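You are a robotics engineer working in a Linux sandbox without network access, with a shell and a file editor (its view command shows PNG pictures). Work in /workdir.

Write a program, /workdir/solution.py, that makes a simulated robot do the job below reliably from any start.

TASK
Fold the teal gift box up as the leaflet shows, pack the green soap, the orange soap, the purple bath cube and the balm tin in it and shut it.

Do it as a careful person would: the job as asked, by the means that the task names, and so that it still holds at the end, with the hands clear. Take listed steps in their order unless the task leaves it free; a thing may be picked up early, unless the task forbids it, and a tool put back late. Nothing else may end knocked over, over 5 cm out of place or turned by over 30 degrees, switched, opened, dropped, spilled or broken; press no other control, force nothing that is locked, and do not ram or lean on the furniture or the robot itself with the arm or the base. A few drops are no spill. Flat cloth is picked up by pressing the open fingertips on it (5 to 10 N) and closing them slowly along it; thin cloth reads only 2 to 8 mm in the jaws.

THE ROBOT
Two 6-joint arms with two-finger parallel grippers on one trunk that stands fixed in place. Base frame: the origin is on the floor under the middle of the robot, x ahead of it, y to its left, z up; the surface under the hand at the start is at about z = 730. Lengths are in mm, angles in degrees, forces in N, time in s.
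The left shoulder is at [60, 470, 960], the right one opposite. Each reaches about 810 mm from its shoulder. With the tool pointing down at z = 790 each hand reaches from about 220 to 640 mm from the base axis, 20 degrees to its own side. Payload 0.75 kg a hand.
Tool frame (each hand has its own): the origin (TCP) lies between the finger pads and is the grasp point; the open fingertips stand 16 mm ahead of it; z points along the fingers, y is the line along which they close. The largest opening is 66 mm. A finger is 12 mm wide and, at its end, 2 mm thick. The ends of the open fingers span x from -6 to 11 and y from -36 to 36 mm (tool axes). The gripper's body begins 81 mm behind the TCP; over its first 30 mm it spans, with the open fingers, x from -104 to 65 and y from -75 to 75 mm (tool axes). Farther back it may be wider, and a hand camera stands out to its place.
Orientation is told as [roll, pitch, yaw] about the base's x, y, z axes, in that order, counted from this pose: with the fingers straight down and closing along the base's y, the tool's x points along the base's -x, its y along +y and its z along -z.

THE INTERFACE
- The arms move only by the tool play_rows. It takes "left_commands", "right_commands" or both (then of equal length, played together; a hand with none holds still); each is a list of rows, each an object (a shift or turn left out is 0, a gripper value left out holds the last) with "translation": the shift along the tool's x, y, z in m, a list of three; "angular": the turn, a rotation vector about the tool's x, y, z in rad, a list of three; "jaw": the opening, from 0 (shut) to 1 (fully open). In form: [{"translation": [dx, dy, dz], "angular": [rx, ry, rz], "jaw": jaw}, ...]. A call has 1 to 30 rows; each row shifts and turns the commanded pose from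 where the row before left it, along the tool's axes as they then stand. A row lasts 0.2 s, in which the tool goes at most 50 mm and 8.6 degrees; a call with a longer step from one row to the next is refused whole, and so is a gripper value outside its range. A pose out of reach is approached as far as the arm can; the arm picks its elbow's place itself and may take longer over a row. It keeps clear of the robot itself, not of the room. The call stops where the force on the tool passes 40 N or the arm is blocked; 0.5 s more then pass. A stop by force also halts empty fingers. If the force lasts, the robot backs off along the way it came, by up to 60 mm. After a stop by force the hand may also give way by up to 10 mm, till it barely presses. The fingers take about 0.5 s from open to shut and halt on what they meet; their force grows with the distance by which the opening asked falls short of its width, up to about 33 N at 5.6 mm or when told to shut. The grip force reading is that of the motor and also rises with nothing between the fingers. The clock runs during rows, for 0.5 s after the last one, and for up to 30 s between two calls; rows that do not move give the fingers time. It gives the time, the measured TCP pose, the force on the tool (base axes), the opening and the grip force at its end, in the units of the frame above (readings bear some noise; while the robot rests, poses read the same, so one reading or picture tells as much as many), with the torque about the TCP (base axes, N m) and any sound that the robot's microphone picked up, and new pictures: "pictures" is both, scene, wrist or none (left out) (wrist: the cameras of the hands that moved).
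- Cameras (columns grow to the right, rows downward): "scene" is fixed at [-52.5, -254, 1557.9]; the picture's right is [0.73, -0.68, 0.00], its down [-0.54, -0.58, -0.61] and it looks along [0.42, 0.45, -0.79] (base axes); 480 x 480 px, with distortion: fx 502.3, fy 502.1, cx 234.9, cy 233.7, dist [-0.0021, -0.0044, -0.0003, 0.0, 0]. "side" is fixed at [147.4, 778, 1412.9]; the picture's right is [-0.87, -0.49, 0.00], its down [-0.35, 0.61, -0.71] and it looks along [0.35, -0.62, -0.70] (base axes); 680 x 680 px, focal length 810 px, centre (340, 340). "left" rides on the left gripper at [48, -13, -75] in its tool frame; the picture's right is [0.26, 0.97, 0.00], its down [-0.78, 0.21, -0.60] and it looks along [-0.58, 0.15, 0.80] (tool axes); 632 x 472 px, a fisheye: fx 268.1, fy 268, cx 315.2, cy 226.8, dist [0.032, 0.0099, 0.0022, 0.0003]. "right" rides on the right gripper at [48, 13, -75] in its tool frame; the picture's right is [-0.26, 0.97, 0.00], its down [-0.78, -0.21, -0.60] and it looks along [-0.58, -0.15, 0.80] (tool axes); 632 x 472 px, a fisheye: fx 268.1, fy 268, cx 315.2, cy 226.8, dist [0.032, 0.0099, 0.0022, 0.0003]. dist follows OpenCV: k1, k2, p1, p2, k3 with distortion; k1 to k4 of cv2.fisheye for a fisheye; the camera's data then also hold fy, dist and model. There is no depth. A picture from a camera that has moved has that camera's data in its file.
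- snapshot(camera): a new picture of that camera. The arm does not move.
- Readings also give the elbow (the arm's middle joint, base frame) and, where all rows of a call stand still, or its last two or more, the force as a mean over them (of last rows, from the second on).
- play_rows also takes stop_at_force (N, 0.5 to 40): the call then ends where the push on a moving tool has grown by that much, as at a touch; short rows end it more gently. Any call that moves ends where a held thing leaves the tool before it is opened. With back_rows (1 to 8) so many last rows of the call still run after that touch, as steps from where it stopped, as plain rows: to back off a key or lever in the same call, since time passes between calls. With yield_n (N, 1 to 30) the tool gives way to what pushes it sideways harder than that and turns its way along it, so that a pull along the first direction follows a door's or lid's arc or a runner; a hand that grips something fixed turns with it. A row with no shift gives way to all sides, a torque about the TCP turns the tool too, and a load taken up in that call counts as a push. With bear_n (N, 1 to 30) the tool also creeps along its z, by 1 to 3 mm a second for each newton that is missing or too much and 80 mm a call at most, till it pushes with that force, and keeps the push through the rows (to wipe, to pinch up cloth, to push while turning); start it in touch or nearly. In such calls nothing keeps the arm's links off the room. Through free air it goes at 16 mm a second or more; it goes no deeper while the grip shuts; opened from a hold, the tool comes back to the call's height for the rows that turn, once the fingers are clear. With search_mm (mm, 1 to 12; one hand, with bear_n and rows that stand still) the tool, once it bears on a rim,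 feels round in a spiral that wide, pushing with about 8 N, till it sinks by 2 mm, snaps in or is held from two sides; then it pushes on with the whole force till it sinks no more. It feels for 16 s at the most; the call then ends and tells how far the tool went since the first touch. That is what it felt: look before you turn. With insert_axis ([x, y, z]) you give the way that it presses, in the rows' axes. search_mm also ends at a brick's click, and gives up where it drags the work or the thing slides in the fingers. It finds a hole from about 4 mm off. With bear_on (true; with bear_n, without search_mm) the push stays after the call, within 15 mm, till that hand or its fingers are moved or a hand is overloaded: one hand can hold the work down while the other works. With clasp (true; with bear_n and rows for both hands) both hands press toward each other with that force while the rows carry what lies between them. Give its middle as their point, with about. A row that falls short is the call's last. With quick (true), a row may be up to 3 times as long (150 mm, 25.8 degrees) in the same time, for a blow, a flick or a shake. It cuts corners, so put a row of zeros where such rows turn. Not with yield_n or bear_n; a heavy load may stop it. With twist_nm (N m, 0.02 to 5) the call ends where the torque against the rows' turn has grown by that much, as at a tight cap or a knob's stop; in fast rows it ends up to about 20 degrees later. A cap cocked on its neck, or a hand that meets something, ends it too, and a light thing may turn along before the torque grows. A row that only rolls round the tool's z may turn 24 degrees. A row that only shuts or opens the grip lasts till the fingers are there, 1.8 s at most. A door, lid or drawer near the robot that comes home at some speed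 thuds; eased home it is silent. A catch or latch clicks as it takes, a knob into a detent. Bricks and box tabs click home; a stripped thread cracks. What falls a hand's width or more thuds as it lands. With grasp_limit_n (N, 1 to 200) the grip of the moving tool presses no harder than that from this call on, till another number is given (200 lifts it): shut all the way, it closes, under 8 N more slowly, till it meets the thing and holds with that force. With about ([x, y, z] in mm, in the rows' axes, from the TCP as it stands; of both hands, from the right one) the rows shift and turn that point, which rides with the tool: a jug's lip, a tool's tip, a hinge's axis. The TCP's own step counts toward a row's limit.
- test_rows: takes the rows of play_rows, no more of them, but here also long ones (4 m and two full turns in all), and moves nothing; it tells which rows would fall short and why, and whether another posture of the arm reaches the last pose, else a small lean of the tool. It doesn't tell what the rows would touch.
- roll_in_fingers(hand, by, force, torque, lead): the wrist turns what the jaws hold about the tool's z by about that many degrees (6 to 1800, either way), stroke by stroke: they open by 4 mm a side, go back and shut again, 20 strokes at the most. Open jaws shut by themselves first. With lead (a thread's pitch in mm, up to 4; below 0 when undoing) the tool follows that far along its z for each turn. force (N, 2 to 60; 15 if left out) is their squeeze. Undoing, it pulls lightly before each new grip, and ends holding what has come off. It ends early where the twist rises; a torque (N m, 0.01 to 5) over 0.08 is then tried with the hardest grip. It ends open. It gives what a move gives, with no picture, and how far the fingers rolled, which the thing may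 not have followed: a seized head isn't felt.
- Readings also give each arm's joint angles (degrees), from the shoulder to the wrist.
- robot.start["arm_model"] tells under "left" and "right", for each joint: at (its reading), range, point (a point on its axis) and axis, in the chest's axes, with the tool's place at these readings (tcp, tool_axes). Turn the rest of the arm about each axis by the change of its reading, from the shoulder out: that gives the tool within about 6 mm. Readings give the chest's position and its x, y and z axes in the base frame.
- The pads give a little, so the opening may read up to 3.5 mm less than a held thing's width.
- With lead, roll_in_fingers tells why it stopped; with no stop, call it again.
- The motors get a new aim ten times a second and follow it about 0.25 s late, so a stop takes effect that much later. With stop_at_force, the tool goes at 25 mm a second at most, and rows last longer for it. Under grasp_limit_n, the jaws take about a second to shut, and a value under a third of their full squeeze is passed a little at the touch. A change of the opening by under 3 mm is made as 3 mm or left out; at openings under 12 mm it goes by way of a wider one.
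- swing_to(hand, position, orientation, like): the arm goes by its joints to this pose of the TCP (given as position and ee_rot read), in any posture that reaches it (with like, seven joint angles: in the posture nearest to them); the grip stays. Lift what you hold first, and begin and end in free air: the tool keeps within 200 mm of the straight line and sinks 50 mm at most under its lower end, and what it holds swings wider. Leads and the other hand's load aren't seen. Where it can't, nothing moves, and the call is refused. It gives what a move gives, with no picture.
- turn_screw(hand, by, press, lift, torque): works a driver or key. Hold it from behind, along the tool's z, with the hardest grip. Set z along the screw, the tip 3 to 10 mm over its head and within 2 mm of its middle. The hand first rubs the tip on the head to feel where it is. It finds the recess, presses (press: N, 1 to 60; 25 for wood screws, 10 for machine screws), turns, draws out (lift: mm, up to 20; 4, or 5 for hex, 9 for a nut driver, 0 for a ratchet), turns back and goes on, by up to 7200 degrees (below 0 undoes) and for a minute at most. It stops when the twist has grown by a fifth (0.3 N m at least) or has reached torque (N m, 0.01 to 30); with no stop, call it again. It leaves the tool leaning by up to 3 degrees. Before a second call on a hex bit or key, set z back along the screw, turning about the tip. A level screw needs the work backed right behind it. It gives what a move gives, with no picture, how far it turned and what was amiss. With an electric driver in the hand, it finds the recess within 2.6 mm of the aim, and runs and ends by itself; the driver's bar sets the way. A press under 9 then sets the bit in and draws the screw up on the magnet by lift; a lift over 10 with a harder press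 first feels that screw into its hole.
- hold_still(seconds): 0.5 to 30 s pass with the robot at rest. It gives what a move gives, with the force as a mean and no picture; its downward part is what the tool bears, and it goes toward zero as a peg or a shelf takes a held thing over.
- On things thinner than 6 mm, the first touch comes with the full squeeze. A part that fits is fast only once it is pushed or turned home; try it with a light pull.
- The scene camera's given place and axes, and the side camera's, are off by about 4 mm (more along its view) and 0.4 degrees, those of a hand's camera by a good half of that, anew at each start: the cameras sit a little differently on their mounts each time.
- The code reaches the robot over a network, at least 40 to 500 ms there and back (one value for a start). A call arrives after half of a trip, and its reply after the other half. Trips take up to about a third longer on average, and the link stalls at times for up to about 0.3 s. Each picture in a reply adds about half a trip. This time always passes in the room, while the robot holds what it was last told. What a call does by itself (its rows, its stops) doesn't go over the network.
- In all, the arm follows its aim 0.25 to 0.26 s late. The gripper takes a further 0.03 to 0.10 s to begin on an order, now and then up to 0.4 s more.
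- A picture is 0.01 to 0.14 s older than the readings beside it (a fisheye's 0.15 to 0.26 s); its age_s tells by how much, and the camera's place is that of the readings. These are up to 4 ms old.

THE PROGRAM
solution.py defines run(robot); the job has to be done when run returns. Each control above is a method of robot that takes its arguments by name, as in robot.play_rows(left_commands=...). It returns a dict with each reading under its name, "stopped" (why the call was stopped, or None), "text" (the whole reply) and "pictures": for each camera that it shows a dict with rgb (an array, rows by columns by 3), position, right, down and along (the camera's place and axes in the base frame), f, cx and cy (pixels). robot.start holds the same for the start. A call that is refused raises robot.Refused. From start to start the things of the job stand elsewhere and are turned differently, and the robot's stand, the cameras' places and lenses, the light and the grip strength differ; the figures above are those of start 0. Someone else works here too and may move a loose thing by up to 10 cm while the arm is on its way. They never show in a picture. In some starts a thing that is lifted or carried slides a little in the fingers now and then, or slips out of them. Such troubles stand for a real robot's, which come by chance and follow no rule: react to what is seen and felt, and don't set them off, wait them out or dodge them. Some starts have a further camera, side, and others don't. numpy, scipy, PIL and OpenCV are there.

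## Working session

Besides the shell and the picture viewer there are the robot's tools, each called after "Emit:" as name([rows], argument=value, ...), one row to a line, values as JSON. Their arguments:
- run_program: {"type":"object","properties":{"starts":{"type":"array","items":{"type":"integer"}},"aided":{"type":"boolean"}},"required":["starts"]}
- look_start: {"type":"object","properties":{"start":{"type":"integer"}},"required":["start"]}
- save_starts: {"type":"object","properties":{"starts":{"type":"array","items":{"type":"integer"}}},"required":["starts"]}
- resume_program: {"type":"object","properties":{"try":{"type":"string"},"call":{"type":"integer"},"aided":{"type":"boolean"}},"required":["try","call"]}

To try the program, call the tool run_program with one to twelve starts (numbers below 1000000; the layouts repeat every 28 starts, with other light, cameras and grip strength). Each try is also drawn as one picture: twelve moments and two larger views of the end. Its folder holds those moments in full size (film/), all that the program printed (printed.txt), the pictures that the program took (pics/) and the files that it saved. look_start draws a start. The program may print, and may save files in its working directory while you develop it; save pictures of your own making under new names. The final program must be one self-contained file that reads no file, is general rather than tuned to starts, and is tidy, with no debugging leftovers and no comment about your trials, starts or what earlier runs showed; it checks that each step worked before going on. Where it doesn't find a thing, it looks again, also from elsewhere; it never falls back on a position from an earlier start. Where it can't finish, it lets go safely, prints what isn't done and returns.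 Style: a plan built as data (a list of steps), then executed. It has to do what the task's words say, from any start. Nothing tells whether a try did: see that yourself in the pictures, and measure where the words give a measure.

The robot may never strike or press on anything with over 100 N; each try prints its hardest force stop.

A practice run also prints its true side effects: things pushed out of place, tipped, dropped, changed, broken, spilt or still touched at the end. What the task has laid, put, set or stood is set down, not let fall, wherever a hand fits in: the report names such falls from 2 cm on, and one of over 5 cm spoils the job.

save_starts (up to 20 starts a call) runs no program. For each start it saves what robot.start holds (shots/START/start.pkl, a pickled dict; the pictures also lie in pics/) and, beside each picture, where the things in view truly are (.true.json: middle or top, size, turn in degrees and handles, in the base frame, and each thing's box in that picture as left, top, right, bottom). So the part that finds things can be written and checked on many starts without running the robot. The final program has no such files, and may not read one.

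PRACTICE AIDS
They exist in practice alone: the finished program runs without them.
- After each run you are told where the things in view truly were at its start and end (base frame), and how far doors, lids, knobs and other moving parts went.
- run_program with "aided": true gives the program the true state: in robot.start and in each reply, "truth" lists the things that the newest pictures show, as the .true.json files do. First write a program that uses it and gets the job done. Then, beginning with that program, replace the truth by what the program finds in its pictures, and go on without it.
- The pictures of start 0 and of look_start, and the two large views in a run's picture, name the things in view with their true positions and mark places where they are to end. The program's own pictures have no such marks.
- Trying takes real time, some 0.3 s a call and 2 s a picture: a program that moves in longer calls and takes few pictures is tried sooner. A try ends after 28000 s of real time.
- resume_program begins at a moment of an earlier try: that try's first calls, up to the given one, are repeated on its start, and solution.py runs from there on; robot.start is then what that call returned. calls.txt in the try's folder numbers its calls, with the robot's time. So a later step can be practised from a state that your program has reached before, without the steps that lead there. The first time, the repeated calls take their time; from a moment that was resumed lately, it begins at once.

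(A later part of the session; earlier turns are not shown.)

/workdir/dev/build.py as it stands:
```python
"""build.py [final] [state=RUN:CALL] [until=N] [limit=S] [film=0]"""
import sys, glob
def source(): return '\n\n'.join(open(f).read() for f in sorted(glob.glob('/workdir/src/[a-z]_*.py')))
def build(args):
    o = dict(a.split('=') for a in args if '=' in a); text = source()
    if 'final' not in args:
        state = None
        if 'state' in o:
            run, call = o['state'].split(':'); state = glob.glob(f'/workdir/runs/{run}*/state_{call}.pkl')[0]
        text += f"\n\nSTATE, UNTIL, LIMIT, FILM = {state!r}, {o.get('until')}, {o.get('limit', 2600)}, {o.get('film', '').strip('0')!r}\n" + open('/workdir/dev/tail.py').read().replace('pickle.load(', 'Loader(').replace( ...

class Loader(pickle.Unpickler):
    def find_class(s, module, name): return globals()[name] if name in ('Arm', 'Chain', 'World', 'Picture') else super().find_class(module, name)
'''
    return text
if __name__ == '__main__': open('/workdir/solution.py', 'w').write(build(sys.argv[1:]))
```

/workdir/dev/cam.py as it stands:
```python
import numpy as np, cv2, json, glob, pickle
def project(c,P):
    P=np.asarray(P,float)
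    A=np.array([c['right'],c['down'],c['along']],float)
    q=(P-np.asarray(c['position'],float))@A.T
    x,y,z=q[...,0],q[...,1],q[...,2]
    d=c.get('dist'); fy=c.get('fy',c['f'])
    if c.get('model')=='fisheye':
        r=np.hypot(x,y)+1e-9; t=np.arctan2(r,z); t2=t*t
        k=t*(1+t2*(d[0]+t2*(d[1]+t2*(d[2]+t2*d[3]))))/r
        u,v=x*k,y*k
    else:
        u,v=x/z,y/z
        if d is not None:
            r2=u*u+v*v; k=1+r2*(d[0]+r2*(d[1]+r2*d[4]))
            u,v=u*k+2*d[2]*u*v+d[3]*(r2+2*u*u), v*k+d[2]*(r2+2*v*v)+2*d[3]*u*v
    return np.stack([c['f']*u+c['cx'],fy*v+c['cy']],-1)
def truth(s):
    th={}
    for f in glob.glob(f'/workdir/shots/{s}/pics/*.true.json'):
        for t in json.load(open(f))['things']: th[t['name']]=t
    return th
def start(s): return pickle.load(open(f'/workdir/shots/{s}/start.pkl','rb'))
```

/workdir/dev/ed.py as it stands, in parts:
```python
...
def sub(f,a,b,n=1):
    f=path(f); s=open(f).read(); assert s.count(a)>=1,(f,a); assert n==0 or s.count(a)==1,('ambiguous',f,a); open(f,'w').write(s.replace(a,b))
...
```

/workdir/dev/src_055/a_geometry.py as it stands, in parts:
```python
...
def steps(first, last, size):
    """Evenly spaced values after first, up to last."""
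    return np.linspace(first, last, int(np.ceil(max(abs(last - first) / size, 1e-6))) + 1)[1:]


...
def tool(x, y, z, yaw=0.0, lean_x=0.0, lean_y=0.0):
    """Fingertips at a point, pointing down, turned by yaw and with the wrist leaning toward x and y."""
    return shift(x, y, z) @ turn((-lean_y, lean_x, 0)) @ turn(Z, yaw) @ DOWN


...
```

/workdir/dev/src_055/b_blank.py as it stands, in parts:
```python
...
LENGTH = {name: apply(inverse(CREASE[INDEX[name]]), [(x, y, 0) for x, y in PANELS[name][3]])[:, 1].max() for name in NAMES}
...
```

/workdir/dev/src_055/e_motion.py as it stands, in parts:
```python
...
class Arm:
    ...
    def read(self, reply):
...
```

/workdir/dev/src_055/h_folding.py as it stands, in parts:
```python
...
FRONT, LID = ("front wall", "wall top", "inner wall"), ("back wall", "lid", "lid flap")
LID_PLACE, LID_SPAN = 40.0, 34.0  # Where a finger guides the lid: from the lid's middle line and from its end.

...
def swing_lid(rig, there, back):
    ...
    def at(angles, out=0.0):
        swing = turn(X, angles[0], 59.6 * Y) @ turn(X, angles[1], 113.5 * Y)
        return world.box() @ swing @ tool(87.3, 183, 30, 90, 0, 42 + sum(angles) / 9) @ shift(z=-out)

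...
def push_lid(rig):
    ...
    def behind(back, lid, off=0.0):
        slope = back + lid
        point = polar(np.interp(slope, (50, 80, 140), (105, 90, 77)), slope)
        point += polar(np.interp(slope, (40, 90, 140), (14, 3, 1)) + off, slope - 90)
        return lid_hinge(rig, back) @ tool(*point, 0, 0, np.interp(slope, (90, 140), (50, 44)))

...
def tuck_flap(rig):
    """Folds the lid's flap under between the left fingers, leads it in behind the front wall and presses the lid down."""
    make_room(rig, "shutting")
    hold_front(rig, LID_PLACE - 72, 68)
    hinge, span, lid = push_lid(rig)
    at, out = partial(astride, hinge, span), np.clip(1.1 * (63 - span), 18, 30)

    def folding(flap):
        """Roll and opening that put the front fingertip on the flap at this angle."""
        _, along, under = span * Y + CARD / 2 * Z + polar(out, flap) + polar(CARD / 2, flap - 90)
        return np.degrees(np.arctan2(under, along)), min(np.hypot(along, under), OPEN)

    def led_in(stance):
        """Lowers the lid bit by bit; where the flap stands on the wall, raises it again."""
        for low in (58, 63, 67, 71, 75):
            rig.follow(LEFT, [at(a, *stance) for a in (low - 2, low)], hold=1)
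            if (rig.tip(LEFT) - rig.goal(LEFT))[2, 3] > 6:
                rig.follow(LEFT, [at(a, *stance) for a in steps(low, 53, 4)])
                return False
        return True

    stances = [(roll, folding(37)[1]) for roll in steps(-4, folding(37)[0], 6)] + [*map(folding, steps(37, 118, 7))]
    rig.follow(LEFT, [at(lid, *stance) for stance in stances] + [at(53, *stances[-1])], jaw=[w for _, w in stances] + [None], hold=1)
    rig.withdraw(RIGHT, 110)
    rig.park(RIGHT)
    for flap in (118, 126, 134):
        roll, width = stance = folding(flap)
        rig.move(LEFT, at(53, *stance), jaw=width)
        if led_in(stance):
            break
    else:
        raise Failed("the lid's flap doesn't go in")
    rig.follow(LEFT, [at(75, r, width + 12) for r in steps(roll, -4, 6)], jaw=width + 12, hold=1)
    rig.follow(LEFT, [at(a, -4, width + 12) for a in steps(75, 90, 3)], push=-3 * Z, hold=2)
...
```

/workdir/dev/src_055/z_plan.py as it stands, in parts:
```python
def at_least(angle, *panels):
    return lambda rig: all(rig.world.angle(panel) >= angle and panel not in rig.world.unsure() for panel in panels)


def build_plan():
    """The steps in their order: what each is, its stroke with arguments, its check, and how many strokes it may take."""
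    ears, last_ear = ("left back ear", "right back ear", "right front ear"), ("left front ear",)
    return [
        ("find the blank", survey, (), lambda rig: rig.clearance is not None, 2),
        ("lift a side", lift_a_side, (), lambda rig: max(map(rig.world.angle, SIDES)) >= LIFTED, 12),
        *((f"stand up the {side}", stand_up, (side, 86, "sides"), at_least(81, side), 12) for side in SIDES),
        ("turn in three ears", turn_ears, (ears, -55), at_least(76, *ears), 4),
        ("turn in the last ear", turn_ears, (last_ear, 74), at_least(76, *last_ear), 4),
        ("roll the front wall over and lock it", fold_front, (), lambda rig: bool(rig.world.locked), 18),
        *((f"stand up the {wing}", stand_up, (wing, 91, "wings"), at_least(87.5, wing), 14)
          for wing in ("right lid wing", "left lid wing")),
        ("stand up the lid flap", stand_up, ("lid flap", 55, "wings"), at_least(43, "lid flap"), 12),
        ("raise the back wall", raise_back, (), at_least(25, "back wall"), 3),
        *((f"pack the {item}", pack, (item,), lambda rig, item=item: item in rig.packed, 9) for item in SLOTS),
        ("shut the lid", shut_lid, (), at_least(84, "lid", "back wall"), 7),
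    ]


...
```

```bash
cd /workdir; cat src/e_motion.py; cat src/g_handling.py
```

```text
OPEN = 66.0
FRICTION = vec(0.15, 0.52, 0.33, 0.13, 0.23, 0.16)  # Degrees by which each unloaded joint trails its command.
STIFFNESS = vec(2.4, 4.6, 4.0, 0.7, 1.1, 0.3)  # N m per degree

# Points of the gripper's rail and of its camera parts; below PLATFORM_TOP they keep beyond PLATFORM_EDGE.
BULK = np.array([(x, y, -h) for spans in (((-36, 28), (-77, 77), (92, 128)), ((-124, -36), (-25, 25), (110, 160)),
                                          ((20, 63), (-29, 29), (82, 112)))
                 for x, y, h in product(*(np.linspace(a, b, (b - a) // 12 + 2) for a, b in spans))])
PLATFORM_EDGE, PLATFORM_TOP = 186.0, 842.0
PARKED = {LEFT: tool(330, 430, 930), RIGHT: tool(310, -290, 930)}
OTHER = {LEFT: RIGHT, RIGHT: LEFT}


def hand_points(width):
    """Points of the gripper and along its fingers' edges, without their tips."""
    return np.vstack([BULK, [(x, sign * (width / 2 + y), -h) for h in range(14, 68, 3) for sign in (1, -1)
                             for x in (-4.8 - 0.35 * h, 4.8 + 0.21 * h) for y in (0, 2.7 + 0.4 * h)]])


class Failed(Exception):
    """A step could not be done."""


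class Arm:
    """One arm's readings and the command that it was last given."""

    def __init__(self, name, start):
        self.name = name
        self.chain = Chain(start["arm_model"][name], vec(*start["chest position"]))
        self.read(start)
        self.forget(0.75)
        self.sight = Picture(start["pictures"][name])
        self.mount = self.given_mount = inverse(self.reading) @ self.sight.pose
        self.mount_matches = 30

    def read(self, reply):
        def value(key):
            return np.array(reply[f"{self.name}_{key}"], float)

        tool = shift(*value("position"))
        tool[:3, :3] = Rotation.from_euler("xyz", value("ee_rot"), degrees=True).as_matrix()
        self.reading = tool @ DOWN @ TIP
        self.q = self.chain.solve(self.reading, value("joint angles")[JOINTS])[0]
        self.width, self.grip, self.force = float(value("width")), float(value("grip_force")), value("contact_force")

    def sag(self, q):
        """Degrees by which each joint has to be led against the weight that it bears."""
        tip, points, axes = self.chain.forward(q)
        wrist, hand = (np.cross(axes, point - points)[:, 2] / 1000 for point in (points[4], tip[:3, 3]))
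        return wrist * (0, 2.68, 1.2, 0, 0, 0) + hand * (0, 0, 0, 1.84, 0.53, 0)

    def relax(self):
        self.aim, self.way = self.q.copy(), np.zeros(6)
        self.push, self.finger, self.jaw = np.zeros(3), 0.0, None

    def forget(self, sagged=0.25):
        """After a stop the robot goes on from about where the arm is."""
        self.relax()
        self.command, self.lessons = self.chain.forward(self.q + sagged * self.sag(self.q))[0], 0

    def row(self, q, jaw, push, finger):
        """The row that brings the joints to q, leading each by its friction and by its share of the push."""
        self.way = np.clip(self.way + (q - self.aim) / 0.08, -1, 1)
        self.aim, self.finger = q, finger
        self.push = self.push + (push - self.push) * min(1.0, 9.0 / (norm(push - self.push) + 1e-9))
        tip, points, axes = self.chain.forward(q)
        torque = np.cross(axes, apply(tip, Y * finger) - points) @ self.push / 1000
        way, sag = self.way.copy(), self.sag(q)
        way[1] = max(way[1], min(0.0, -1 - self.push[2] / 5))
        lead = sag + way * (FRICTION - (0, 0.46 * sag[1], 0, 0, 0, 0)) + torque / STIFFNESS
        wanted = self.chain.forward(q + lead)[0] @ inverse(TIP)
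        last = self.command @ inverse(TIP)
        move, spin = difference(last, wanted)
        share = min(1.0, 49.0 / (norm(move) + 1e-9), 8.5 / (norm(spin) + 1e-9))
        self.command = displaced(last, share * move, share * spin) @ TIP
        row = {"translation": list(share * move @ last[:3, :3] / 1000),
               "angular": list(np.radians(share * spin @ last[:3, :3]))}
        if jaw is not None and jaw != self.jaw:
            row["jaw"], self.jaw = float(np.clip(jaw / OPEN, 0, 1)), jaw
        return row

    def learn(self):
        """Refines what the robot's command is taken to be, from where the arm has come to rest in free air."""
        move, spin = difference(self.chain.forward(self.aim)[0], self.reading)
        self.lessons += 1
        gain = 0.8 / self.lessons
        self.command = displaced(self.command, max(gain, 0.35) * move.clip(-8 * gain - 2, 8 * gain + 2),
                                 max(0.7 * gain, 0.15) * spin.clip(-1, 1))


class Rig:
    """The robot with what is known about the room."""

    def __init__(self, robot):
        self.robot = robot
        self.arms = {hand: Arm(hand, robot.start) for hand in HANDS}
        self.world = World({hand: arm.chain for hand, arm in self.arms.items()})
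        self.fixed_cameras = [name for name in robot.start["pictures"] if name not in HANDS]
        self.clearance, self.share, self.clicks, self.troubled = None, 0.0, 0, False
        self.packed, self.places, self.handed_over, self.stances = set(), {}, None, Counter()
        for hand, arm in self.arms.items():
            self.check_mount(hand, arm.sight)
            arm.sight.hide_fingers(arm.mount, OPEN)

    def check_mount(self, hand, picture):
        arm = self.arms[hand]
        if arm.width > OPEN - 1 and arm.mount_matches < 44:
            mount, matches = fit_mount(picture, arm.given_mount, arm.width)
            if matches > arm.mount_matches:
                arm.mount, arm.mount_matches = mount, matches

    def tip(self, hand):
        return self.world.tip(hand, self.arms[hand].q)

    def goal(self, hand):
        return self.world.tip(hand, self.arms[hand].aim)

    def call(self, control, **arguments):
        reply = getattr(self.robot, control)(**arguments)
        self.clicks += str(reply.get("heard")).count("click")
        if control != "snapshot":
            for hand, arm in self.arms.items():
                before = arm.q
                arm.read(reply)
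                self.world.arm_moved(hand, norm(arm.q - before))
        return reply

    def play(self, hand, postures, jaw=None, hold=0, push=(0, 0, 0), finger=0.0, **options):
        """Runs through joint postures; tells whether the run came to its end.

        The push is a force that the tips are to exert, at the place finger along their closing line.
        The jaws' opening and the push are given for all postures or for each.
        A run that is stopped while it pushes on purpose, or because card left the jaws, is taken up again.
        """
        arm, pushes = self.arms[hand], np.broadcast_to(push, (len(postures), 3))
        rows = list(zip(postures, jaw if np.ndim(jaw) else [jaw] * len(postures), pushes))
        rows += rows[-1:] * hold
        stops, share = 0, 1.0
        while rows:
            commands = [arm.row(q, opening, share * force, finger) for q, opening, force in rows[:30]]
            reply = self.call("play_rows", **{hand + "_commands": commands}, **options)
            if any("out of reach" in key for key in reply):
                arm.forget()
                return False
            if not reply["stopped"]:
                rows = rows[30:]
                continue
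            stops += 1
            emptied = "left the tool" in reply["stopped"]
            self.recover(hand)
            if stops > 3 or not (emptied or pushes.any()):
                return False
            row = re.search(r"row (\d+)", reply["stopped"])
            rows = rows[max(0, min(int(row[1]), len(rows)) - 2) if row else 0:]
            share *= 1.0 if emptied else 0.6
        return True

    def recover(self, hand):
        """A stop ends all commands, so a hand that was holding the work down takes that up again."""
        for name, arm in self.arms.items():
            aim, push, finger = arm.aim, arm.push, arm.finger
            arm.forget()
            if name != hand and push.any():
                self.call("play_rows", **{name + "_commands": [arm.row(aim, None, push, finger) for _ in range(3)]})

    def release(self, hand, opening):
        """Opens the jaws where they stand, and makes sure of it."""
        for _ in range(3):
            self.stay(hand, jaw=opening, hold=1, grasp_limit_n=200)
            if self.arms[hand].width > opening - 4:
                return
            self.arms[hand].jaw = None
        raise Failed(f"the {hand} jaws don't open")

    def reach(self, hand, poses, q=None):
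        """Joint postures along poses, as far as the arm can take them."""
        found = []
        for pose in poses:
            q, miss = self.world.joints(hand, pose, q)
            bulk = apply(pose, BULK)
            cramped = ((bulk[:, 0] < PLATFORM_EDGE) & (bulk[:, 2] < PLATFORM_TOP)).any()
            if miss > 0.5 or cramped or self.arms[hand].chain.margin(q) < 1.2:
                break
            found.append(q)
        return found

    def postures(self, hand, poses, q=None):
        found = self.reach(hand, poses, q)
        if len(found) < len(poses):
            raise Failed(f"a pose is out of the {hand} arm's reach")
        return found

    def effort(self, hand, poses, spare=0.0):
        """How awkward it is to go to the first of these poses and through the rest; infinite if it can't be done."""
        arm, found = self.arms[hand], self.reach(hand, poses)
        if len(found) < len(poses) or min(map(arm.chain.margin, found)) < spare:
            return np.inf
        tight = max(0.0, 9 - min(map(arm.chain.margin, found)))
        return np.abs(np.diff(found, axis=0)).sum() + 0.1 * np.abs(found[0] - arm.aim).sum() + 15 * tight

    def easiest(self, hand, options, poses):
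        """Of options, each with its own cost, the one whose poses suit the arm best."""
        efforts = {option: cost + self.effort(hand, poses(option)) for option, cost in options.items()}
        if not np.isfinite(min(efforts.values())):
            raise Failed(f"the work is out of the {hand} arm's reach")
        return min(efforts, key=efforts.get)

    def follow(self, hand, poses, **options):
        """Runs through poses; fails if the arm is stopped on its way."""
        if not self.play(hand, self.postures(hand, poses, self.arms[hand].aim), **options):
            raise Failed(f"the {hand} arm was stopped")

    def move(self, hand, pose, step=30.0, swing=6.0, **options):
        self.follow(hand, line(self.goal(hand), pose, step, swing), **options)

    def check_place(self, hand, within=9.0):
        if norm((self.tip(hand) - self.goal(hand))[:3, 3]) > within:
            self.arms[hand].lessons = 0
            raise Failed(f"the {hand} hand is held off its place")

    def stay(self, hand, hold=2, **options):
        self.play(hand, [self.arms[hand].aim], hold=hold, **options)

    def wait(self, seconds):
        self.call("hold_still", seconds=seconds)

    def sweep(self, hand, start, end):
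        """Joint postures straight from one to another, spaced to fit the rows' limits."""
        chain = self.arms[hand].chain
        count = int(np.abs(end - start).max() / 8) + 1
        while True:
            postures = [start + (end - start) * k / count for k in range(count + 1)]
            poses = [chain.forward(q)[0] for q in postures]
            if all(norm(move) < 42 and norm(spin) < 8 for move, spin in map(difference, poses, poses[1:])):
                return postures[1:]
            count += 1 + count // 10

    def lifted(self, hand, q, level):
        """The posture q, with the fingertips raised to a level if they are below it."""
        pose = self.world.tip(hand, q)
        return (self.reach(hand, [shift(z=level - pose[2, 3]) @ pose], q) or [q])[0] if pose[2, 3] < level else q

    def cross(self, hand, pose, height, jaw):
        """Goes up to a height over the table, across to a place above the pose and down to it."""
        arm, here = self.arms[hand], self.goal(hand)
        rise, fall = (line(end, shift(z=max(0, TABLE + height - end[2, 3])) @ end) for end in (here, pose))
        rise = self.reach(hand, rise, arm.aim) or [arm.aim]
        last = self.postures(hand, [pose])
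        fall = last + self.reach(hand, fall, last[0])
        level = min(self.world.tip(hand, q)[2, 3] for q in (rise[-1], fall[-1]))
        postures = rise + [self.lifted(hand, q, level) for q in self.sweep(hand, rise[-1], fall[-1])] + fall[::-1]
        if not self.play(hand, postures, jaw=[None] * len(rise) + [jaw] * (len(postures) - len(rise)), hold=1):
            raise Failed(f"the {hand} arm was stopped on its way")
        arm.learn()

    def park(self, hand):
        if norm(self.goal(hand)[:3, 3] - PARKED[hand][:3, 3]) > 30:
            self.cross(hand, PARKED[hand], max(130, self.world.height() + 50) if hand == LEFT else 130, OPEN)

    def travel(self, hand, pose, height=100.0, jaw=None):
        """Crosses over to a pose; the other hand gets out of the way first, unless it is holding the work."""
        if not self.arms[OTHER[hand]].push.any():
            self.park(OTHER[hand])
        self.cross(hand, pose, height, jaw)

    def withdraw(self, hand, back=0.0, height=120.0):
        """Eases off, draws the fingers back along themselves and lifts them, as far as the arm can."""
        here = self.goal(hand)
        out = shift(z=3) @ here @ shift(z=-back)
        poses = line(here, shift(z=3) @ here, 1.5) + line(shift(z=3) @ here, out, 15)
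        poses += line(out, shift(z=max(0, TABLE + height - out[2, 3])) @ out)
        self.play(hand, self.reach(hand, poses, self.arms[hand].aim))

    def picture(self, hand):
        """A picture from the hand once it has come to rest; the picture's place renews the readings."""
        arm = self.arms[hand]
        time.sleep(0.3)
        picture = Picture(self.call("snapshot", camera=hand)["pictures"][hand])
        arm.reading = picture.pose @ inverse(arm.given_mount)
        arm.q = arm.chain.solve(arm.reading, arm.q)[0]
        self.check_mount(hand, picture)
        picture.hide_fingers(arm.mount, arm.width)
        return picture

    def fixed_views(self):
        pictures = [Picture(self.call("snapshot", camera=name)["pictures"][name]) for name in self.fixed_cameras]
        return [(picture, picture.pose) for picture in pictures]

    def view(self, hand):
        """A picture from the hand, with the camera's true pose."""
        picture = self.picture(hand)
        return picture, self.tip(hand) @ self.arms[hand].mount

    def look(self, hand, earlier=None):
        """Measures the box from where the hand is; gives the view, or None if the box isn't found in it."""
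        arm, picture = self.arms[hand], self.picture(hand)
        self.share = self.world.observe(hand, arm.q, arm.mount, picture, earlier)
        return (picture, self.tip(hand) @ arm.mount) if self.share >= FOUND else None

    def settle(self, hand, target, within=2.5, look=False):
        """Brings the tips through free air to target(), which is worked out anew after a look."""
        arm = self.arms[hand]
        for attempt in range(3):
            self.move(hand, target(), step=10, hold=2)
            if look and attempt == 0:
                self.look(hand)
            self.check_place(hand)
            arm.learn()
            if norm((self.tip(hand) - target())[:3, 3]) < within:
                return
SIDES = ("right side", "left side")
LEANS = {(flip, pitch): 14 * abs(pitch) for flip in (0, 180) for pitch in (0, 13, -13, 20, -20)}

# Where the box's middle has to lie for each kind of work: the best place, the ranges of x and y,
# and points in the box's frame where a hand needs room on the table.
STATIONS = {
    "sides": ((422, 235), (400, 448), (170, 340), [(165, 0), (-165, 0)]),
    "ears": ((352, 210), (335, 402), (185, 280), [(-55, -185), (74, -185)]),
    "front": ((342, 198), (325, 358), (175, 218), [(-50, -165), (0, -165)]),
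    "wings": ((425, 175), (400, 465), (110, 260), [(160, 186), (0, 292)]),
    "packing": ((340, 115), (324, 362), (100, 190), [(-70, -70)]),
    "shutting": ((342, 185), (325, 360), (168, 205), [(-70, -70)]),
}


def over(y, z, flip, pitch=0.0, roll=0.0, opening=0.0):
    """In a crease's frame: jaws that close across the crease, the inner finger's tip at y and z."""
    return shift(0, y, z) @ turn(X, roll) @ shift(y=opening / 2) @ turn(Y, pitch) @ turn(Z, flip) @ DOWN


def camera_over(point, height, yaw=0.0, lean=0.0):
    return shift(*point[:2], TABLE + height) @ turn(Z, yaw) @ tool(48, 0, 0, 0, 0, lean)


def hover(rig, hand, point, height, yaw=0.0, lean=0.0):
    """Takes the hand's camera to a height over a point, or as near to it as the arm can."""
    shoulder = rig.arms[hand].chain.shoulder[:2]
    for nearer in np.arange(0, 0.6, 0.04):
        pose = camera_over(point + nearer * (shoulder + (330, 0) - point), height, yaw, lean)
        if rig.reach(hand, [pose]):
            return rig.travel(hand, pose, height, jaw=OPEN)
    raise Failed(f"the {hand} camera can't be taken there")


def best_view(rig, height, used):
    """The left hand's pose at a height from which its camera would tell most about the box."""
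    world, arm, options = rig.world, rig.arms[LEFT], []
    vaguest = max(NAMES[1:], key=world.spread)
    focus = edge_points(world.panels())[EDGE_OWNERS == INDEX[vaguest]].mean(0)
    for x, y, yaw in product((-80, 0, 80), (-60, 20, 100, 180), (-90, 0, 90)):
        point = apply(world.box(), (x, y, 0))
        pose = camera_over(point, height, yaw)
        for q in rig.reach(LEFT, [pose]):
            count, spreads = world.foresee(LEFT, q, arm.mount, arm.sight)
            cost = spreads[ANGLES].clip(1.5).sum() + 200 / (count + 1) + 0.004 * np.abs(q - arm.aim).sum()
            cost += 0.006 * max(norm(point - focus), 120) * (world.spread(vaguest) > 5)
            options.append((cost + 10 * sum(np.abs(q - other).max() < 20 for other in used), pose))
    if not options:
        raise Failed("the left camera can't be taken over the box")
    return min(options, key=lambda option: option[0])[1]


def inspect(rig):
    """Measures the box from above, from as many places as it takes to be sure of it.

    Where it isn't found, looks again from higher up and searches more widely.
    """
    world, used, misses, view, earlier, found = rig.world, [], 0, None, None, 0
    while len(used) < 4 + misses and misses < 4:
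        height = min(max(160, world.height() + 40) + 30 * misses, 260)
        rig.travel(LEFT, best_view(rig, height, used), height, jaw=OPEN)
        used.append(rig.arms[LEFT].aim)
        before, seen = world.belief(), rig.look(LEFT, earlier)
        if seen:
            view, earlier, found = seen, earlier or before, found + 1
            if rig.share >= (SURE if found == 1 else 0.72) and set(world.unsure()) <= {"wall top"}:
                break
        elif not view:
            world.loosen(*((8, 3), (25, 8), (35, 15), (35, 15))[misses])
            world.doubt(8, *(panel for panel in NAMES[1:] if world.spread(panel) > 2))
            misses += 1
    if not view:
        raise Failed("the box isn't found")
    return view


def approach(rig, hand, pose, jaw, height=100.0):
    """Takes the hand to pose() and looks from there; a box that isn't as expected is searched for first."""
    rig.world.loosen(1.5, 0.5)
    rig.travel(hand, pose(), height, jaw)
    if not rig.look(hand) and hand == LEFT and not rig.arms[RIGHT].push.any():
        rig.world.loosen(9, 3)
        inspect(rig)
        rig.travel(hand, pose(), height, jaw)
        rig.look(hand)


def hold(rig, hand, place, press, above=42.0, height=100.0, jaw=0.0):
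    """Holds the box down with the fingertips at a place in its frame."""
    world = rig.world
    approach(rig, hand, lambda: world.box() @ shift(z=above) @ place, OPEN, height)
    rig.stay(hand, jaw=jaw, hold=0, grasp_limit_n=200)
    rig.settle(hand, lambda: world.box() @ shift(z=8) @ place)
    rig.move(hand, world.box() @ place, step=4, push=-2 * Z, hold=1)
    rig.stay(hand, push=-press * Z)


def grip_card(rig, hand, force=200):
    rig.stay(hand, jaw=0, hold=0 if force > 30 else 3, grasp_limit_n=force)
    if rig.arms[hand].width > 5:
        raise Failed("the jaws didn't shut on the card")


def pinch(rig, panel, flip, pitch=0.0):
    """Straddles a raised panel, scoops it upright and grips it; gives the grip's pose in the crease's frame."""
    world, length = rig.world, LENGTH[panel]

    def straddle():
        """The panel's free edge, the fingertips' height, and the inner fingertip's place and the opening."""
        _, out, top = polar(length, max(world.angle(panel), 12))
        low = max(3.0, top - 21 + 1.5 * (54 - length) / 2)
        foot = out * low / top
        opening = np.clip(abs(out - foot) + 14, 24, OPEN)
        return top, low, (out + foot - opening) / 2, opening

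    def above():
        top, _, inner, opening = straddle()
        return world.crease(panel) @ over(inner, top + 25, flip, pitch, 0, opening)

    def around():
        _, low, inner, opening = straddle()
        return world.crease(panel) @ over(inner, low, flip, pitch, 0, opening)

    approach(rig, LEFT, above, straddle()[3], max(100, world.height() + 30))
    rig.move(LEFT, above(), jaw=straddle()[3], grasp_limit_n=200)
    rig.settle(LEFT, around, look=world.angle(panel) < 60)
    crease, angle, depth = world.crease(panel), max(world.angle(panel), 12), straddle()[0] - straddle()[1]
    poses, jaws = [], []
    for a in [angle] * 2 + list(steps(angle, 85, 6)) if angle < 80 else []:
        _, out, top = polar(length, a)
        gap = depth * cos(a) / sin(a)
        poses.append(crease @ over(out - gap, top - depth, flip, pitch, 0, gap))
        jaws.append(max(0.0, gap - 3))
    grip = over(0, length - depth, flip, pitch)
    if poses:
        world.doubt(10, panel)
        world.loosen(8, 2)
    rig.follow(LEFT, poses + [crease @ grip] * 2, jaw=jaws + [0, 0])
    if rig.arms[LEFT].width > 4:
        grip = shift(z=4) @ grip
        rig.move(LEFT, crease @ shift(z=6) @ grip, hold=3)
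        rig.move(LEFT, crease @ grip)
    grip_card(rig, LEFT)
    return grip


def on_table(points, places):
    """Points of the box's frame as complex numbers, with the box at each of the places."""
    return (points[:, :2] @ (1, 1j)) * np.exp(1j * np.radians(places[..., 2:])) + (places[..., :2] @ (1, 1j))[..., None]


def crowding(rig, points, places):
    """By how many mm points of the box's frame come too near to other things, with the box at each of the places."""
    flat = on_table(points, places)
    cells = (np.stack([flat.real, flat.imag], -1) - GRID[0, 0]) / CELL
    room = sample(rig.clearance, cells[..., ::-1].clip(0, vec(*rig.clearance.shape[::-1]) - 1))
    room = np.where(points[:, 2] > 10, np.minimum(room, flat.real - 170), room)
    return np.maximum(0, 14 - room.min(-1))


def footprint(rig):
    return edge_points(placed_panels(np.eye(4), rig.world.x[ANGLES]))[::6]


def better_place(rig, station):
    """Where the box should be moved for a kind of work, or None if it lies well enough."""
    best, xs, ys, needed = STATIONS[station]
    points = np.vstack([footprint(rig), [(x, y, 0) for x, y in needed]])
    places = np.array([(x, y, 0) for x in np.linspace(xs[0] + 12, xs[1] - 10, 4) for y in np.arange(ys[0] + 10, ys[1] - 5, 5)])
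    crowded = crowding(rig, points, places)
    choice = (6 * crowded + norm(places[:, :2] - best)).argmin()
    now = rig.world.x[BOX]
    inside = xs[0] < now[0] < xs[1] and ys[0] < now[1] < ys[1] and abs(wrap(now[2])) < 6
    near = norm(now[:2] - places[choice, :2]) < 14 or not (station == "packing" or rig.troubled)
    return None if inside and near and crowding(rig, points, now[None])[0] < crowded[choice] + 9 else places[choice]


def strain(rig, points):
    """By how many mm points on the table, as complex numbers, lie beyond where the left hand works with ease."""
    distance = abs(points - rig.arms[LEFT].chain.shoulder[:2] @ (1, 1j))
    return np.maximum.reduce([distance - 565, 270 - distance, 262 - points.real]).clip(0)


def free_way(rig, goal, handle):
    """Poses that take the box to a place past the other things, with its point handle well within the arm's reach."""
    start, middle = rig.world.x[BOX], 48j
    share, ways, detours = np.linspace(0, 1, 41), [], []
    first, last = (place[0] + 1j * place[1] + middle * np.exp(1j * np.radians(place[2])) for place in (start, goal))
    spin = wrap(goal[2] - start[2])
    for spin in [spin] + [spin - 360 * np.sign(spin)] * int(abs(spin) > 140):
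        for timing in ((0, 1), (0.3, 1), (0, 0.7), (0.3, 0.7)):
            yaw = start[2] + np.interp(share, timing, (0, spin))
            for bow in (x + 1j * y for x in range(-120, 121, 20) for y in range(-120, 121, 30)):
                centre = first + (last - first) * share + bow * np.minimum(1, 1.3 * sin(180 * share))
                centre = centre - middle * np.exp(1j * np.radians(yaw))
                ways.append(np.stack([centre.real, centre.imag, yaw], 1))
                detours.append(abs(bow) + 10 * (timing != (0, 1)))
    ways = np.array(ways)
    crowded = crowding(rig, footprint(rig), ways[:, ::2])
    strained = strain(rig, on_table(handle[None], ways)).max((1, 2))
    way = ways[(crowded.max(1) + 2 * crowded.mean(1) + strained + 0.03 * np.array(detours)).argmin()]
    progress = np.r_[0, np.cumsum(norm(np.diff(way, axis=0) * (1, 1, 3)) + 1e-6)]
    return [lying(*(np.interp(done, progress, part) for part in way.T)) for done in steps(0, progress[-1], 12)]


def carry(rig, goal):
    """Takes the box by a raised side and slides it toward a place."""
    world = rig.world
    side = SIDES[0] if world.angle(SIDES[0]) > 60 else max(SIDES, key=world.angle)
    crease, before = CREASE[INDEX[side]], world.angle(side)
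    way = [world.box()] + free_way(rig, goal, crease[:3, 3])

    def merit(lean):
        poses = [way[0] @ crease @ over(40 * cos(before), 3, *lean)] + [pose @ crease @ over(0, 33, *lean) for pose in way]
        found = rig.reach(LEFT, poses)
        return len(found) - 0.01 * LEANS[lean] + 0.03 * min([*map(rig.arms[LEFT].chain.margin, found), 20])

    grip = crease @ pinch(rig, side, *max(LEANS, key=merit))
    way = [shift(z=1.5) @ pose @ grip for pose in free_way(rig, goal, crease[:3, 3])]
    rig.play(LEFT, rig.reach(LEFT, way, rig.arms[LEFT].aim), hold=1)
    world.put(rig.tip(LEFT) @ inverse(grip), 7, 3)
    world.attempt(side, max(before, 48), 8 if before < 70 else 2)
    rig.release(LEFT, OPEN if before < 70 else 26)
    rig.withdraw(LEFT, height=max(120, world.height() + 30))


def make_room(rig, station):
    """Brings the box to where a kind of work can be done, unless it is there."""
    for _ in range(4):
        goal, rig.troubled = better_place(rig, station), False
        if goal is None:
            return
        carry(rig, goal)
        inspect(rig)
    raise Failed("the box doesn't stay where it is put")


def slide(rig, move):
    """Drags the flat blank along with the fingertips pressed on it."""
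    world, place = rig.world, tool(0, 45, CARD / 2, -rig.world.x[2])
    hold(rig, LEFT, place, 9)
    rig.move(LEFT, shift(*move) @ rig.goal(LEFT), step=12, push=-9 * Z, hold=1)
    world.put(rig.tip(LEFT) @ inverse(place), 9, 3)
    rig.withdraw(LEFT)


def survey(rig):
    """Finds the blank, learns the left arm's errors from it and maps what else stands on the table."""
    world = rig.world
    for hand in HANDS:
        rig.cross(hand, PARKED[hand], 200, OPEN)
    views = rig.fixed_views()
    seen, place = find_blank(views)
    if seen < 0.6:
        hover(rig, LEFT, vec(400, 220), 270)
        seen, place = find_blank(views + [rig.view(LEFT)])
    if seen < 0.5:
        raise Failed("the blank isn't found")
    world.put(lying(*place), 0, 0)
    rig.places = {item: find_item(views, item)[1] for item in ITEMS}
    for offset, height, yaw, lean in (((0, 40), 170, 0, 0), ((-20, 0), 120, 80, 15), ((20, 90), 120, -80, -15)):
        hover(rig, LEFT, apply(world.box(), (*offset, 0))[:2], height, yaw, lean)
        views.append(rig.look(LEFT) or inspect(rig))
    rig.clearance = map_clearance(views, world.box(), rig.places.values())


def acquaint_right(rig):
    """Learns the right arm's errors from a few looks at the box."""
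    for place in (tool(0, -260, 170, 90, -10, -20), tool(-60, -250, 120, 45, -10, -25), tool(-40, -220, 100, 0, -15, -25)):
        rig.travel(RIGHT, rig.world.box() @ place, 150, jaw=OPEN)
        rig.look(RIGHT)
```

```bash
cd /workdir; cat dev/ed.py; cat > /tmp/e1.py <<'EOF'
exec(open('dev/ed.py').read())
sub('h', "LID_PLACE, LID_SPAN = 40.0, 34.0", "LID_PLACE, LID_SPAN = 40.0, 27.0")
sub('h', "(50, 80, 140), (105, 90, 77))", "(50, 80, 140), (105, 92, LENGTH[\"lid\"] - LID_SPAN))")
sub('h', """    at, out = partial(astride, hinge, span), np.clip(1.1 * (63 - span), 18, 30)
""", """    at = partial(astride, hinge, span)
""")
sub('h', """        _, along, under = span * Y""", """        out = np.interp(flap, (70, 120), (np.clip(1.1 * (63 - span), 24, 32), 24))
        _, along, under = span * Y""")
sub('h', "steps(37, 118, 7)", "steps(37, 120, 7)")
sub('h', "for flap in (118, 126, 134):", "for flap in (120, 128, 136):")
sub('h', "tool(87.3, 183, 30, 90, 0, 42", "tool(87.3, 168, 29, 90, 0, 42")
sub('z', '("lid flap", 55, "wings"), at_least(43, "lid flap")', '("lid flap", 62, "wings"), at_least(50, "lid flap")')
EOF
python3 /tmp/e1.py; (OMP_NUM_THREADS=1 python3 dev/mock.py -c 18 > /tmp/m18.txt 2>&1 &  OMP_NUM_THREADS=1 python3 dev/mock.py -c 3 > /tmp/m3.txt 2>&1; wait); tail -30 /tmp/m18.txt; tail -30 /tmp/m3.txt
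```

```text
import glob
def path(k): return glob.glob(f'/workdir/src/{k}_*.py')[0] if len(k)==1 else k
def sub(f,a,b,n=1):
    f=path(f); s=open(f).read(); assert s.count(a)>=1,(f,a); assert n==0 or s.count(a)==1,('ambiguous',f,a); open(f,'w').write(s.replace(a,b))
def redo(f,name,text):
    """replace a top-level function or a method"""
    import re
    f=path(f); s=open(f).read(); m=re.search(rf'^( *)def {name}\(',s,re.M); ind=m[1]
    e=re.search(rf'\n\n+(?={ind}(def|class) |[^ \n])',s[m.end():]); end=m.end()+e.start() if e else len(s)-1
    open(f,'w').write(s[:m.start()]+text.strip('\n')+s[end:])
18 The box is folded, packed and shut.
   t 1153 cpu 51 strokes 33 carries 5 l13 r30 r16> l0 r18 @ 341 183 0
    near ('l', 'stand_up>bend', 'rs') (3, 'rail')
    near ('r', 'fold_front>roll_over', 'iw') (0, 'f1_36')
    near ('r', 'fold_front>press_tabs', 'iw') (2, 'f1_50')
    near ('l', 'stand_up>bend', 'table') (-2, 'rail')
    near ('l', 'stand_up>bend', 'rlw') (1, 'rail')
    near ('l', 'raise_back>swing_lid', 'flap') (0, 'f1_66')
    near ('l', 'raise_back>swing_lid', 'rlw') (0, 'f1_36')
    near ('l', 'raise_back>swing_lid', 'lid') (0, 'f1_50')
    near ('l', 'shut_lid>tuck_flap>make_room>carry', 'rlw') (2, 'stalk')
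    near ('l', 'shut_lid>tuck_flap>push_lid', 'flap') (0, 'rail')
    near ('l', 'shut_lid>tuck_flap', 'flap') (0, 'f1_66')
3 The box is folded, packed and shut.
   t 1205 cpu 54 strokes 35 carries 5 r13> l0 l16 r18> l0 r18 @ 341 183 0
    near ('r', 'fold_front>roll_over', 'iw') (0, 'f1_36')
    near ('r', 'fold_front>press_tabs', 'iw') (2, 'f1_50')
    near ('l', 'stand_up>bend', 'table') (-2, 'rail')
    near ('l', 'stand_up>bend', 'rlw') (1, 'rail')
    near ('l', 'raise_back>swing_lid', 'flap') (0, 'f1_66')
    near ('l', 'raise_back>swing_lid', 'rlw') (0, 'f1_36')
    near ('l', 'raise_back>swing_lid', 'lid') (0, 'f1_50')
    near ('l', 'shut_lid>tuck_flap>make_room>carry', 'rlw') (2, 'stalk')
    near ('l', 'shut_lid>tuck_flap>push_lid', 'flap') (0, 'rail')
    near ('l', 'shut_lid>tuck_flap', 'flap') (0, 'f1_66')
```

```bash
cd /workdir; python3 dev/build.py state=054_start18:645 film=hold,push_lid,tuck_flap,led_in,swing_lid; cat dev/tail.py | head -120
```

```text
# ---- development harness ----
import pickle, sys, os, traceback
import types
sys.modules['built'] = types.ModuleType('built')
Picture.__getstate__ = lambda s: {k: (v.astype(np.float16) if k in ('card', 'bright') else v) for k, v in s.__dict__.items() if k not in ('rgb', 'cyan')}
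Picture.__setstate__ = lambda s, d: s.__dict__.update({k: (v.astype(np.float32) if k in ('card', 'bright') else v) for k, v in d.items()})
for _c in (Arm, Chain, World, Picture): _c.__module__ = 'built'; setattr(sys.modules['built'], _c.__name__, _c)
np.set_printoptions(precision=1, suppress=True, linewidth=250)
SHORT = {n: ''.join(w[0] for w in n.split()) for n in NAMES}; SHORT.update({'lid': 'lid', 'lid flap': 'flap'})
PLUMBING = {'cross', 'call', 'play', 'follow', 'move', 'stay', 'picture', 'view', 'look', 'note', 'where', '<lambda>', '<listcomp>', 'carry_out', 'execute', 'run', '<module>', 'wrapped', 'dev_carry_out'}


FILMED = FILM.split(',') if isinstance(FILM, str) else []


def where():
    f, out = sys._getframe(), []
    while f and f.f_code.co_name != 'run':
        if f.f_code.co_name not in PLUMBING: out.append((f.f_code.co_name, f.f_lineno))
        f = f.f_back
    return '>'.join(n for n, _ in out[::-1][-3:]) + (f':{out[0][1]}' if out else '')


def rel(g, T):
    M = inverse(g.world.box()) @ T
    return f"{M[:3,3].round(0).astype(int)}{Rotation.from_matrix(M[:3,:3]@DOWN[:3,:3].T).as_euler('xyz',degrees=True).round(0).astype(int)}"


class Dev(Rig):
    def __init__(s, robot, state=None):
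        s.trace = open('trace.txt', 'w', buffering=1); s.seen = []; s.robot = robot
        if state:
            s.__dict__.update(pickle.load(open(state, 'rb'))); s.note('resumed', state); return
        s.calls = 0; s.true = {}; s.fresh = {}; s.time = 0; s.step = 0; s.offset = None
        Rig.__init__(s, robot); s.take(robot.start)

    def note(s, *a): print(s.calls, f't{s.time:.0f}', *a, file=s.trace)

    def take(s, l):
        s.fresh = {}
        for t in l.get('truth') or []:
            if t['name'] == 'teal gift box': s.fresh['box'] = (t['centre'], t['yaw'], t['tilt'])
            elif 'now' in t: s.fresh[t['name'][14:]] = t['now']
            elif 'centre' in t and 'yaw' in t: s.fresh[t['name']] = (t['centre'], t['yaw'], t['tilt'])
        s.true.update(s.fresh)

    def believed(s):
        w = s.world
        return ' '.join(f"{SHORT[n]}={w.angle(n):.0f}" + (f"/{s.fresh[n]:.0f}" if n in s.fresh and abs(s.fresh[n] - w.angle(n)) > 1.5 else '') + (f"~{w.spread(n):.0f}" if w.spread(n) > 2.5 else '')
                        for n in NAMES[1:] if (abs(w.angle(n)) > 2 or abs(s.fresh.get(n, 0)) > 2) and not (n in w.locked and abs(s.fresh.get(n, 90) - 90) < 8)) + " @%.0f %.0f %.0f" % (*w.x[:2], wrap(w.x[2]))

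    def call(s, control, **k):
        l = Rig.call(s, control, **k); s.calls += 1; s.time = l.get('time', s.time) or s.time
        if l.get('pictures'): s.take(l); s.shot = list(l['pictures'].values())[0]
        odd = {k: v for k, v in l.items() if 'reach' in k or 'short' in k or 'sound' in k or 'heard' in k}
        for h, a in s.arms.items():
            if h + '_commands' in k:
                R = s.world.box()[:3, :3]
                s.note(h[0].upper(), where(), len(k[h + '_commands']), rel(s, s.tip(h)), f"e{((s.tip(h)-s.goal(h))[:3,3]@R).round(0).astype(int)} F{(a.force@R).round(0).astype(int)} w{a.width}",
                       *(['!!', str(l['stopped'])[:110], odd] if l.get('stopped') or odd else []))
        if FILM and (control == 'hold_still' and 'shut_lid' in where() or control == 'play_rows' and where().split(':')[0].split('>')[-1] in FILMED):
            s.call('snapshot', camera=s.fixed_cameras[-1])
            s.note('   film', where(), ' '.join(f'{SHORT[n]}={s.fresh[n]:.0f}' for n in NAMES[1:] if abs(s.fresh.get(n, 0)) > 2 and abs(s.fresh[n] - 89) > 3), s.fresh.get('box'))
        return l

    def picture(s, hand):
        p = Rig.picture(s, hand); a = s.arms[hand]
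        s.seen.append(dict(call=s.calls, hand=hand, q=a.q.copy(), mount=a.mount, data={k: v for k, v in s.shot.items() if k != 'rgb'}, x=s.world.x.copy(), cov=s.world.cov.copy(),
                           looks=dict(s.world.looks), true=dict(s.true), fresh=dict(s.fresh), width=a.width, where=where()))
        return p

    def look(s, hand, earlier=None):
        arm, w = s.arms[hand], s.world; picture = s.picture(hand); before = w.x[:3].copy()
        s.share = share = w.observe(hand, arm.q, arm.mount, picture, earlier); s.seen[-1].update(post=w.x.copy(), share=share); text = ''
        if 'box' in s.fresh:
            c, yaw, tilt = s.fresh['box']; d = w.x[:3] - (c[0], c[1], yaw); d[2] = wrap(d[2]); text = f' err{d}' + (f' TILT{tilt}' if tilt > 1 else '')
            wrong = [n for n in NAMES[1:] if n in s.fresh and n not in FRONT[1:] and abs(s.fresh[n] - w.angle(n)) > 6 + 2 * w.spread(n)]
            if share >= FOUND and (wrong or s.offset is not None and norm((d - s.offset) * (1, 1, 2)) > 7): text += ' MISS'
            if share >= FOUND: s.offset = d if s.offset is None else .7 * s.offset + .3 * d
        s.note('   look', hand[0], where(), f'{share:.2f}', 'LOST' if share < FOUND else '', s.believed(), f'moved{w.x[:3]-before}' + text)
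        return (picture, s.tip(hand) @ arm.mount) if share >= FOUND else None

    def save(s):
        pickle.dump({k: v for k, v in s.__dict__.items() if k not in ('robot', 'seen', 'trace', 'shot')}, open(f'state_{s.calls}.pkl', 'wb'))

    def dump(s): pickle.dump((s.world.chains, s.seen), open('seen.pkl', 'wb'))


def run(robot):
    g = Dev(robot, STATE if robot.start.get('time', 0) > 1 else None); plan = build_plan()

    def wrap_stroke(number, name, stroke):
        def wrapped(rig, *a):
            rig.step = number; rig.save(); rig.dump(); rig.note('##', name, '|', rig.believed())
            if rig.time > LIMIT: raise SystemExit
            try: stroke(rig, *a)
            except (Failed, robot.Refused) as e: rig.note('FAILED', repr(e), [f.name + ':' + str(f.lineno) for f in traceback.extract_tb(e.__traceback__)][1:]); raise
        return wrapped
    try: execute(g, [(name, wrap_stroke(i, name, stroke), *rest) for i, (name, stroke, *rest) in enumerate(plan)][g.step:UNTIL])
    except SystemExit: print('time limit')
    except Exception: print(traceback.format_exc()[-900:])
    finally: g.note('## end', g.believed()); g.step = UNTIL or g.step; g.save(); g.dump()
```

Emit:
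resume_program(try="054_start18", call=645, aided=true)

```text
start 18: the program ran to its end; ended at 1921 s after 341 calls; force stops 0; side effects: none; picture: runs/056_start18/film.png
truly, at the start (base frame, mm): teal gift box middle [340.0, 207.0, 731.0], turned -58.0 degrees; green soap middle [436.0, -104.0, 747.0], turned -112.0 degrees; teal gift box inside top [341.0, 208.0, 732.0], turned -58.0 degrees; orange soap middle [322.0, -144.0, 747.0], turned -119.0 degrees; purple bath cube middle [398.0, -181.0, 747.0], turned -110.0 degrees; balm tin middle [361.0, -67.0, 747.0], turned -116.0 degrees; bamboo soap board middle [379.0, -124.0, 734.0], turned -116.0 degrees; teal gift box right front ear middle [330.0, 61.0, 731.0], turned to -0.0 degrees (shut 90.0, open 0.0); teal gift box front wall middle [267.0, 161.0, 731.0], turned to -0.0 degrees (shut 90.0, open 0.0); teal gift box right side middle [403.0, 107.0, 731.0], turned to -0.0 degrees (shut 90.0, open 0.0); teal gift box wall top middle [242.0, 145.0, 731.0], turned to -0.0 degrees (shut 90.0, open 0.0); teal gift box inner wall middle [217.0, 129.0, 731.0], turned to -0.0 degrees (shut 90.0, open 0.0); teal gift box right back ear middle [475.0, 154.0, 731.0], turned to 0.0 degrees (shut 90.0, open 0.0); teal gift box back wall middle [413.0, 254.0, 731.0], turned to -0.0 degrees (shut 90.0, open 0.0); teal gift box left front ear middle [204.0, 260.0, 731.0], turned to -0.0 degrees (shut 90.0, open 0.0); teal gift box left side middle [276.0, 307.0, 731.0], turned to -0.0 degrees (shut 90.0, open 0.0)
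truly, at the end (base frame, mm): teal gift box middle [328.0, 207.0, 731.0], turned 10.0 degrees; green soap middle [302.0, 196.0, 741.0], turned -81.0 degrees; teal gift box inside top [328.0, 208.0, 732.0], turned 10.0 degrees; orange soap middle [361.0, 202.0, 741.0], turned 99.0 degrees; teal gift box lid flap middle [316.0, 279.0, 903.0], turned to 23.1 degrees (shut 90.0, open 0.0); teal gift box lid middle [313.0, 296.0, 827.0], turned to 47.6 degrees (shut 90.0, open 0.0); teal gift box left lid wing middle [230.0, 261.0, 828.0], turned to 90.1 degrees (shut 90.0, open 0.0); teal gift box right lid wing middle [403.0, 290.0, 828.0], turned to 89.4 degrees (shut 90.0, open 0.0); teal gift box wall top middle [338.0, 150.0, 785.0], turned to 89.0 degrees (shut 90.0, open 0.0); teal gift box left back ear middle [257.0, 254.0, 758.0], turned to 88.7 degrees (shut 90.0, open 0.0); teal gift box back wall middle [315.0, 284.0, 751.0], turned to 48.3 degrees (shut 90.0, open 0.0); teal gift box right back ear middle [380.0, 275.0, 758.0], turned to 88.0 degrees (shut 90.0, open 0.0); teal gift box left side middle [238.0, 192.0, 758.0], turned to 89.3 degrees (shut 90.0, open 0.0); teal gift box inner wall middle [337.0, 153.0, 758.0], turned to 90.2 degrees (shut 90.0, open 0.0); teal gift box front wall middle [338.0, 148.0, 758.0], turned to 89.5 degrees (shut 90.0, open 0.0); teal gift box right side middle [418.0, 222.0, 758.0], turned to 89.9 degrees (shut 90.0, open 0.0)
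truly, parts that move: teal gift box right front ear turns from 90 (shut) to 0 (open) degrees: -0 at the start, -0 to 89.6 on the way, 89.6 at the end; teal gift box front wall turns from 90 (shut) to 0 (open) degrees: -0 at the start, -0 to 90.5 on the way, 89.5 at the end; teal gift box right side turns from 90 (shut) to 0 (open) degrees: -0 at the start, -0 to 89.9 on the way, 89.9 at the end; teal gift box wall top turns from 90 (shut) to 0 (open) degrees: -0 at the start, -0 to 90.4 on the way, 89 at the end; teal gift box inner wall turns from 90 (shut) to 0 (open) degrees: -0 at the start, -0 to 90.4 on the way, 90.2 at the end; teal gift box right back ear turns from 90 (shut) to 0 (open) degrees: 0 at the start, 0 to 90.1 on the way, 88 at the end; teal gift box back wall turns from 90 (shut) to 0 (open) degrees: -0 at the start, -0 to 90.5 on the way, 48.3 at the end; teal gift box left front ear turns from 90 (shut) to 0 (open) degrees: -0 at the start, -0 to 90.1 on the way, 89.6 at the end
Not done: shut the lid
```

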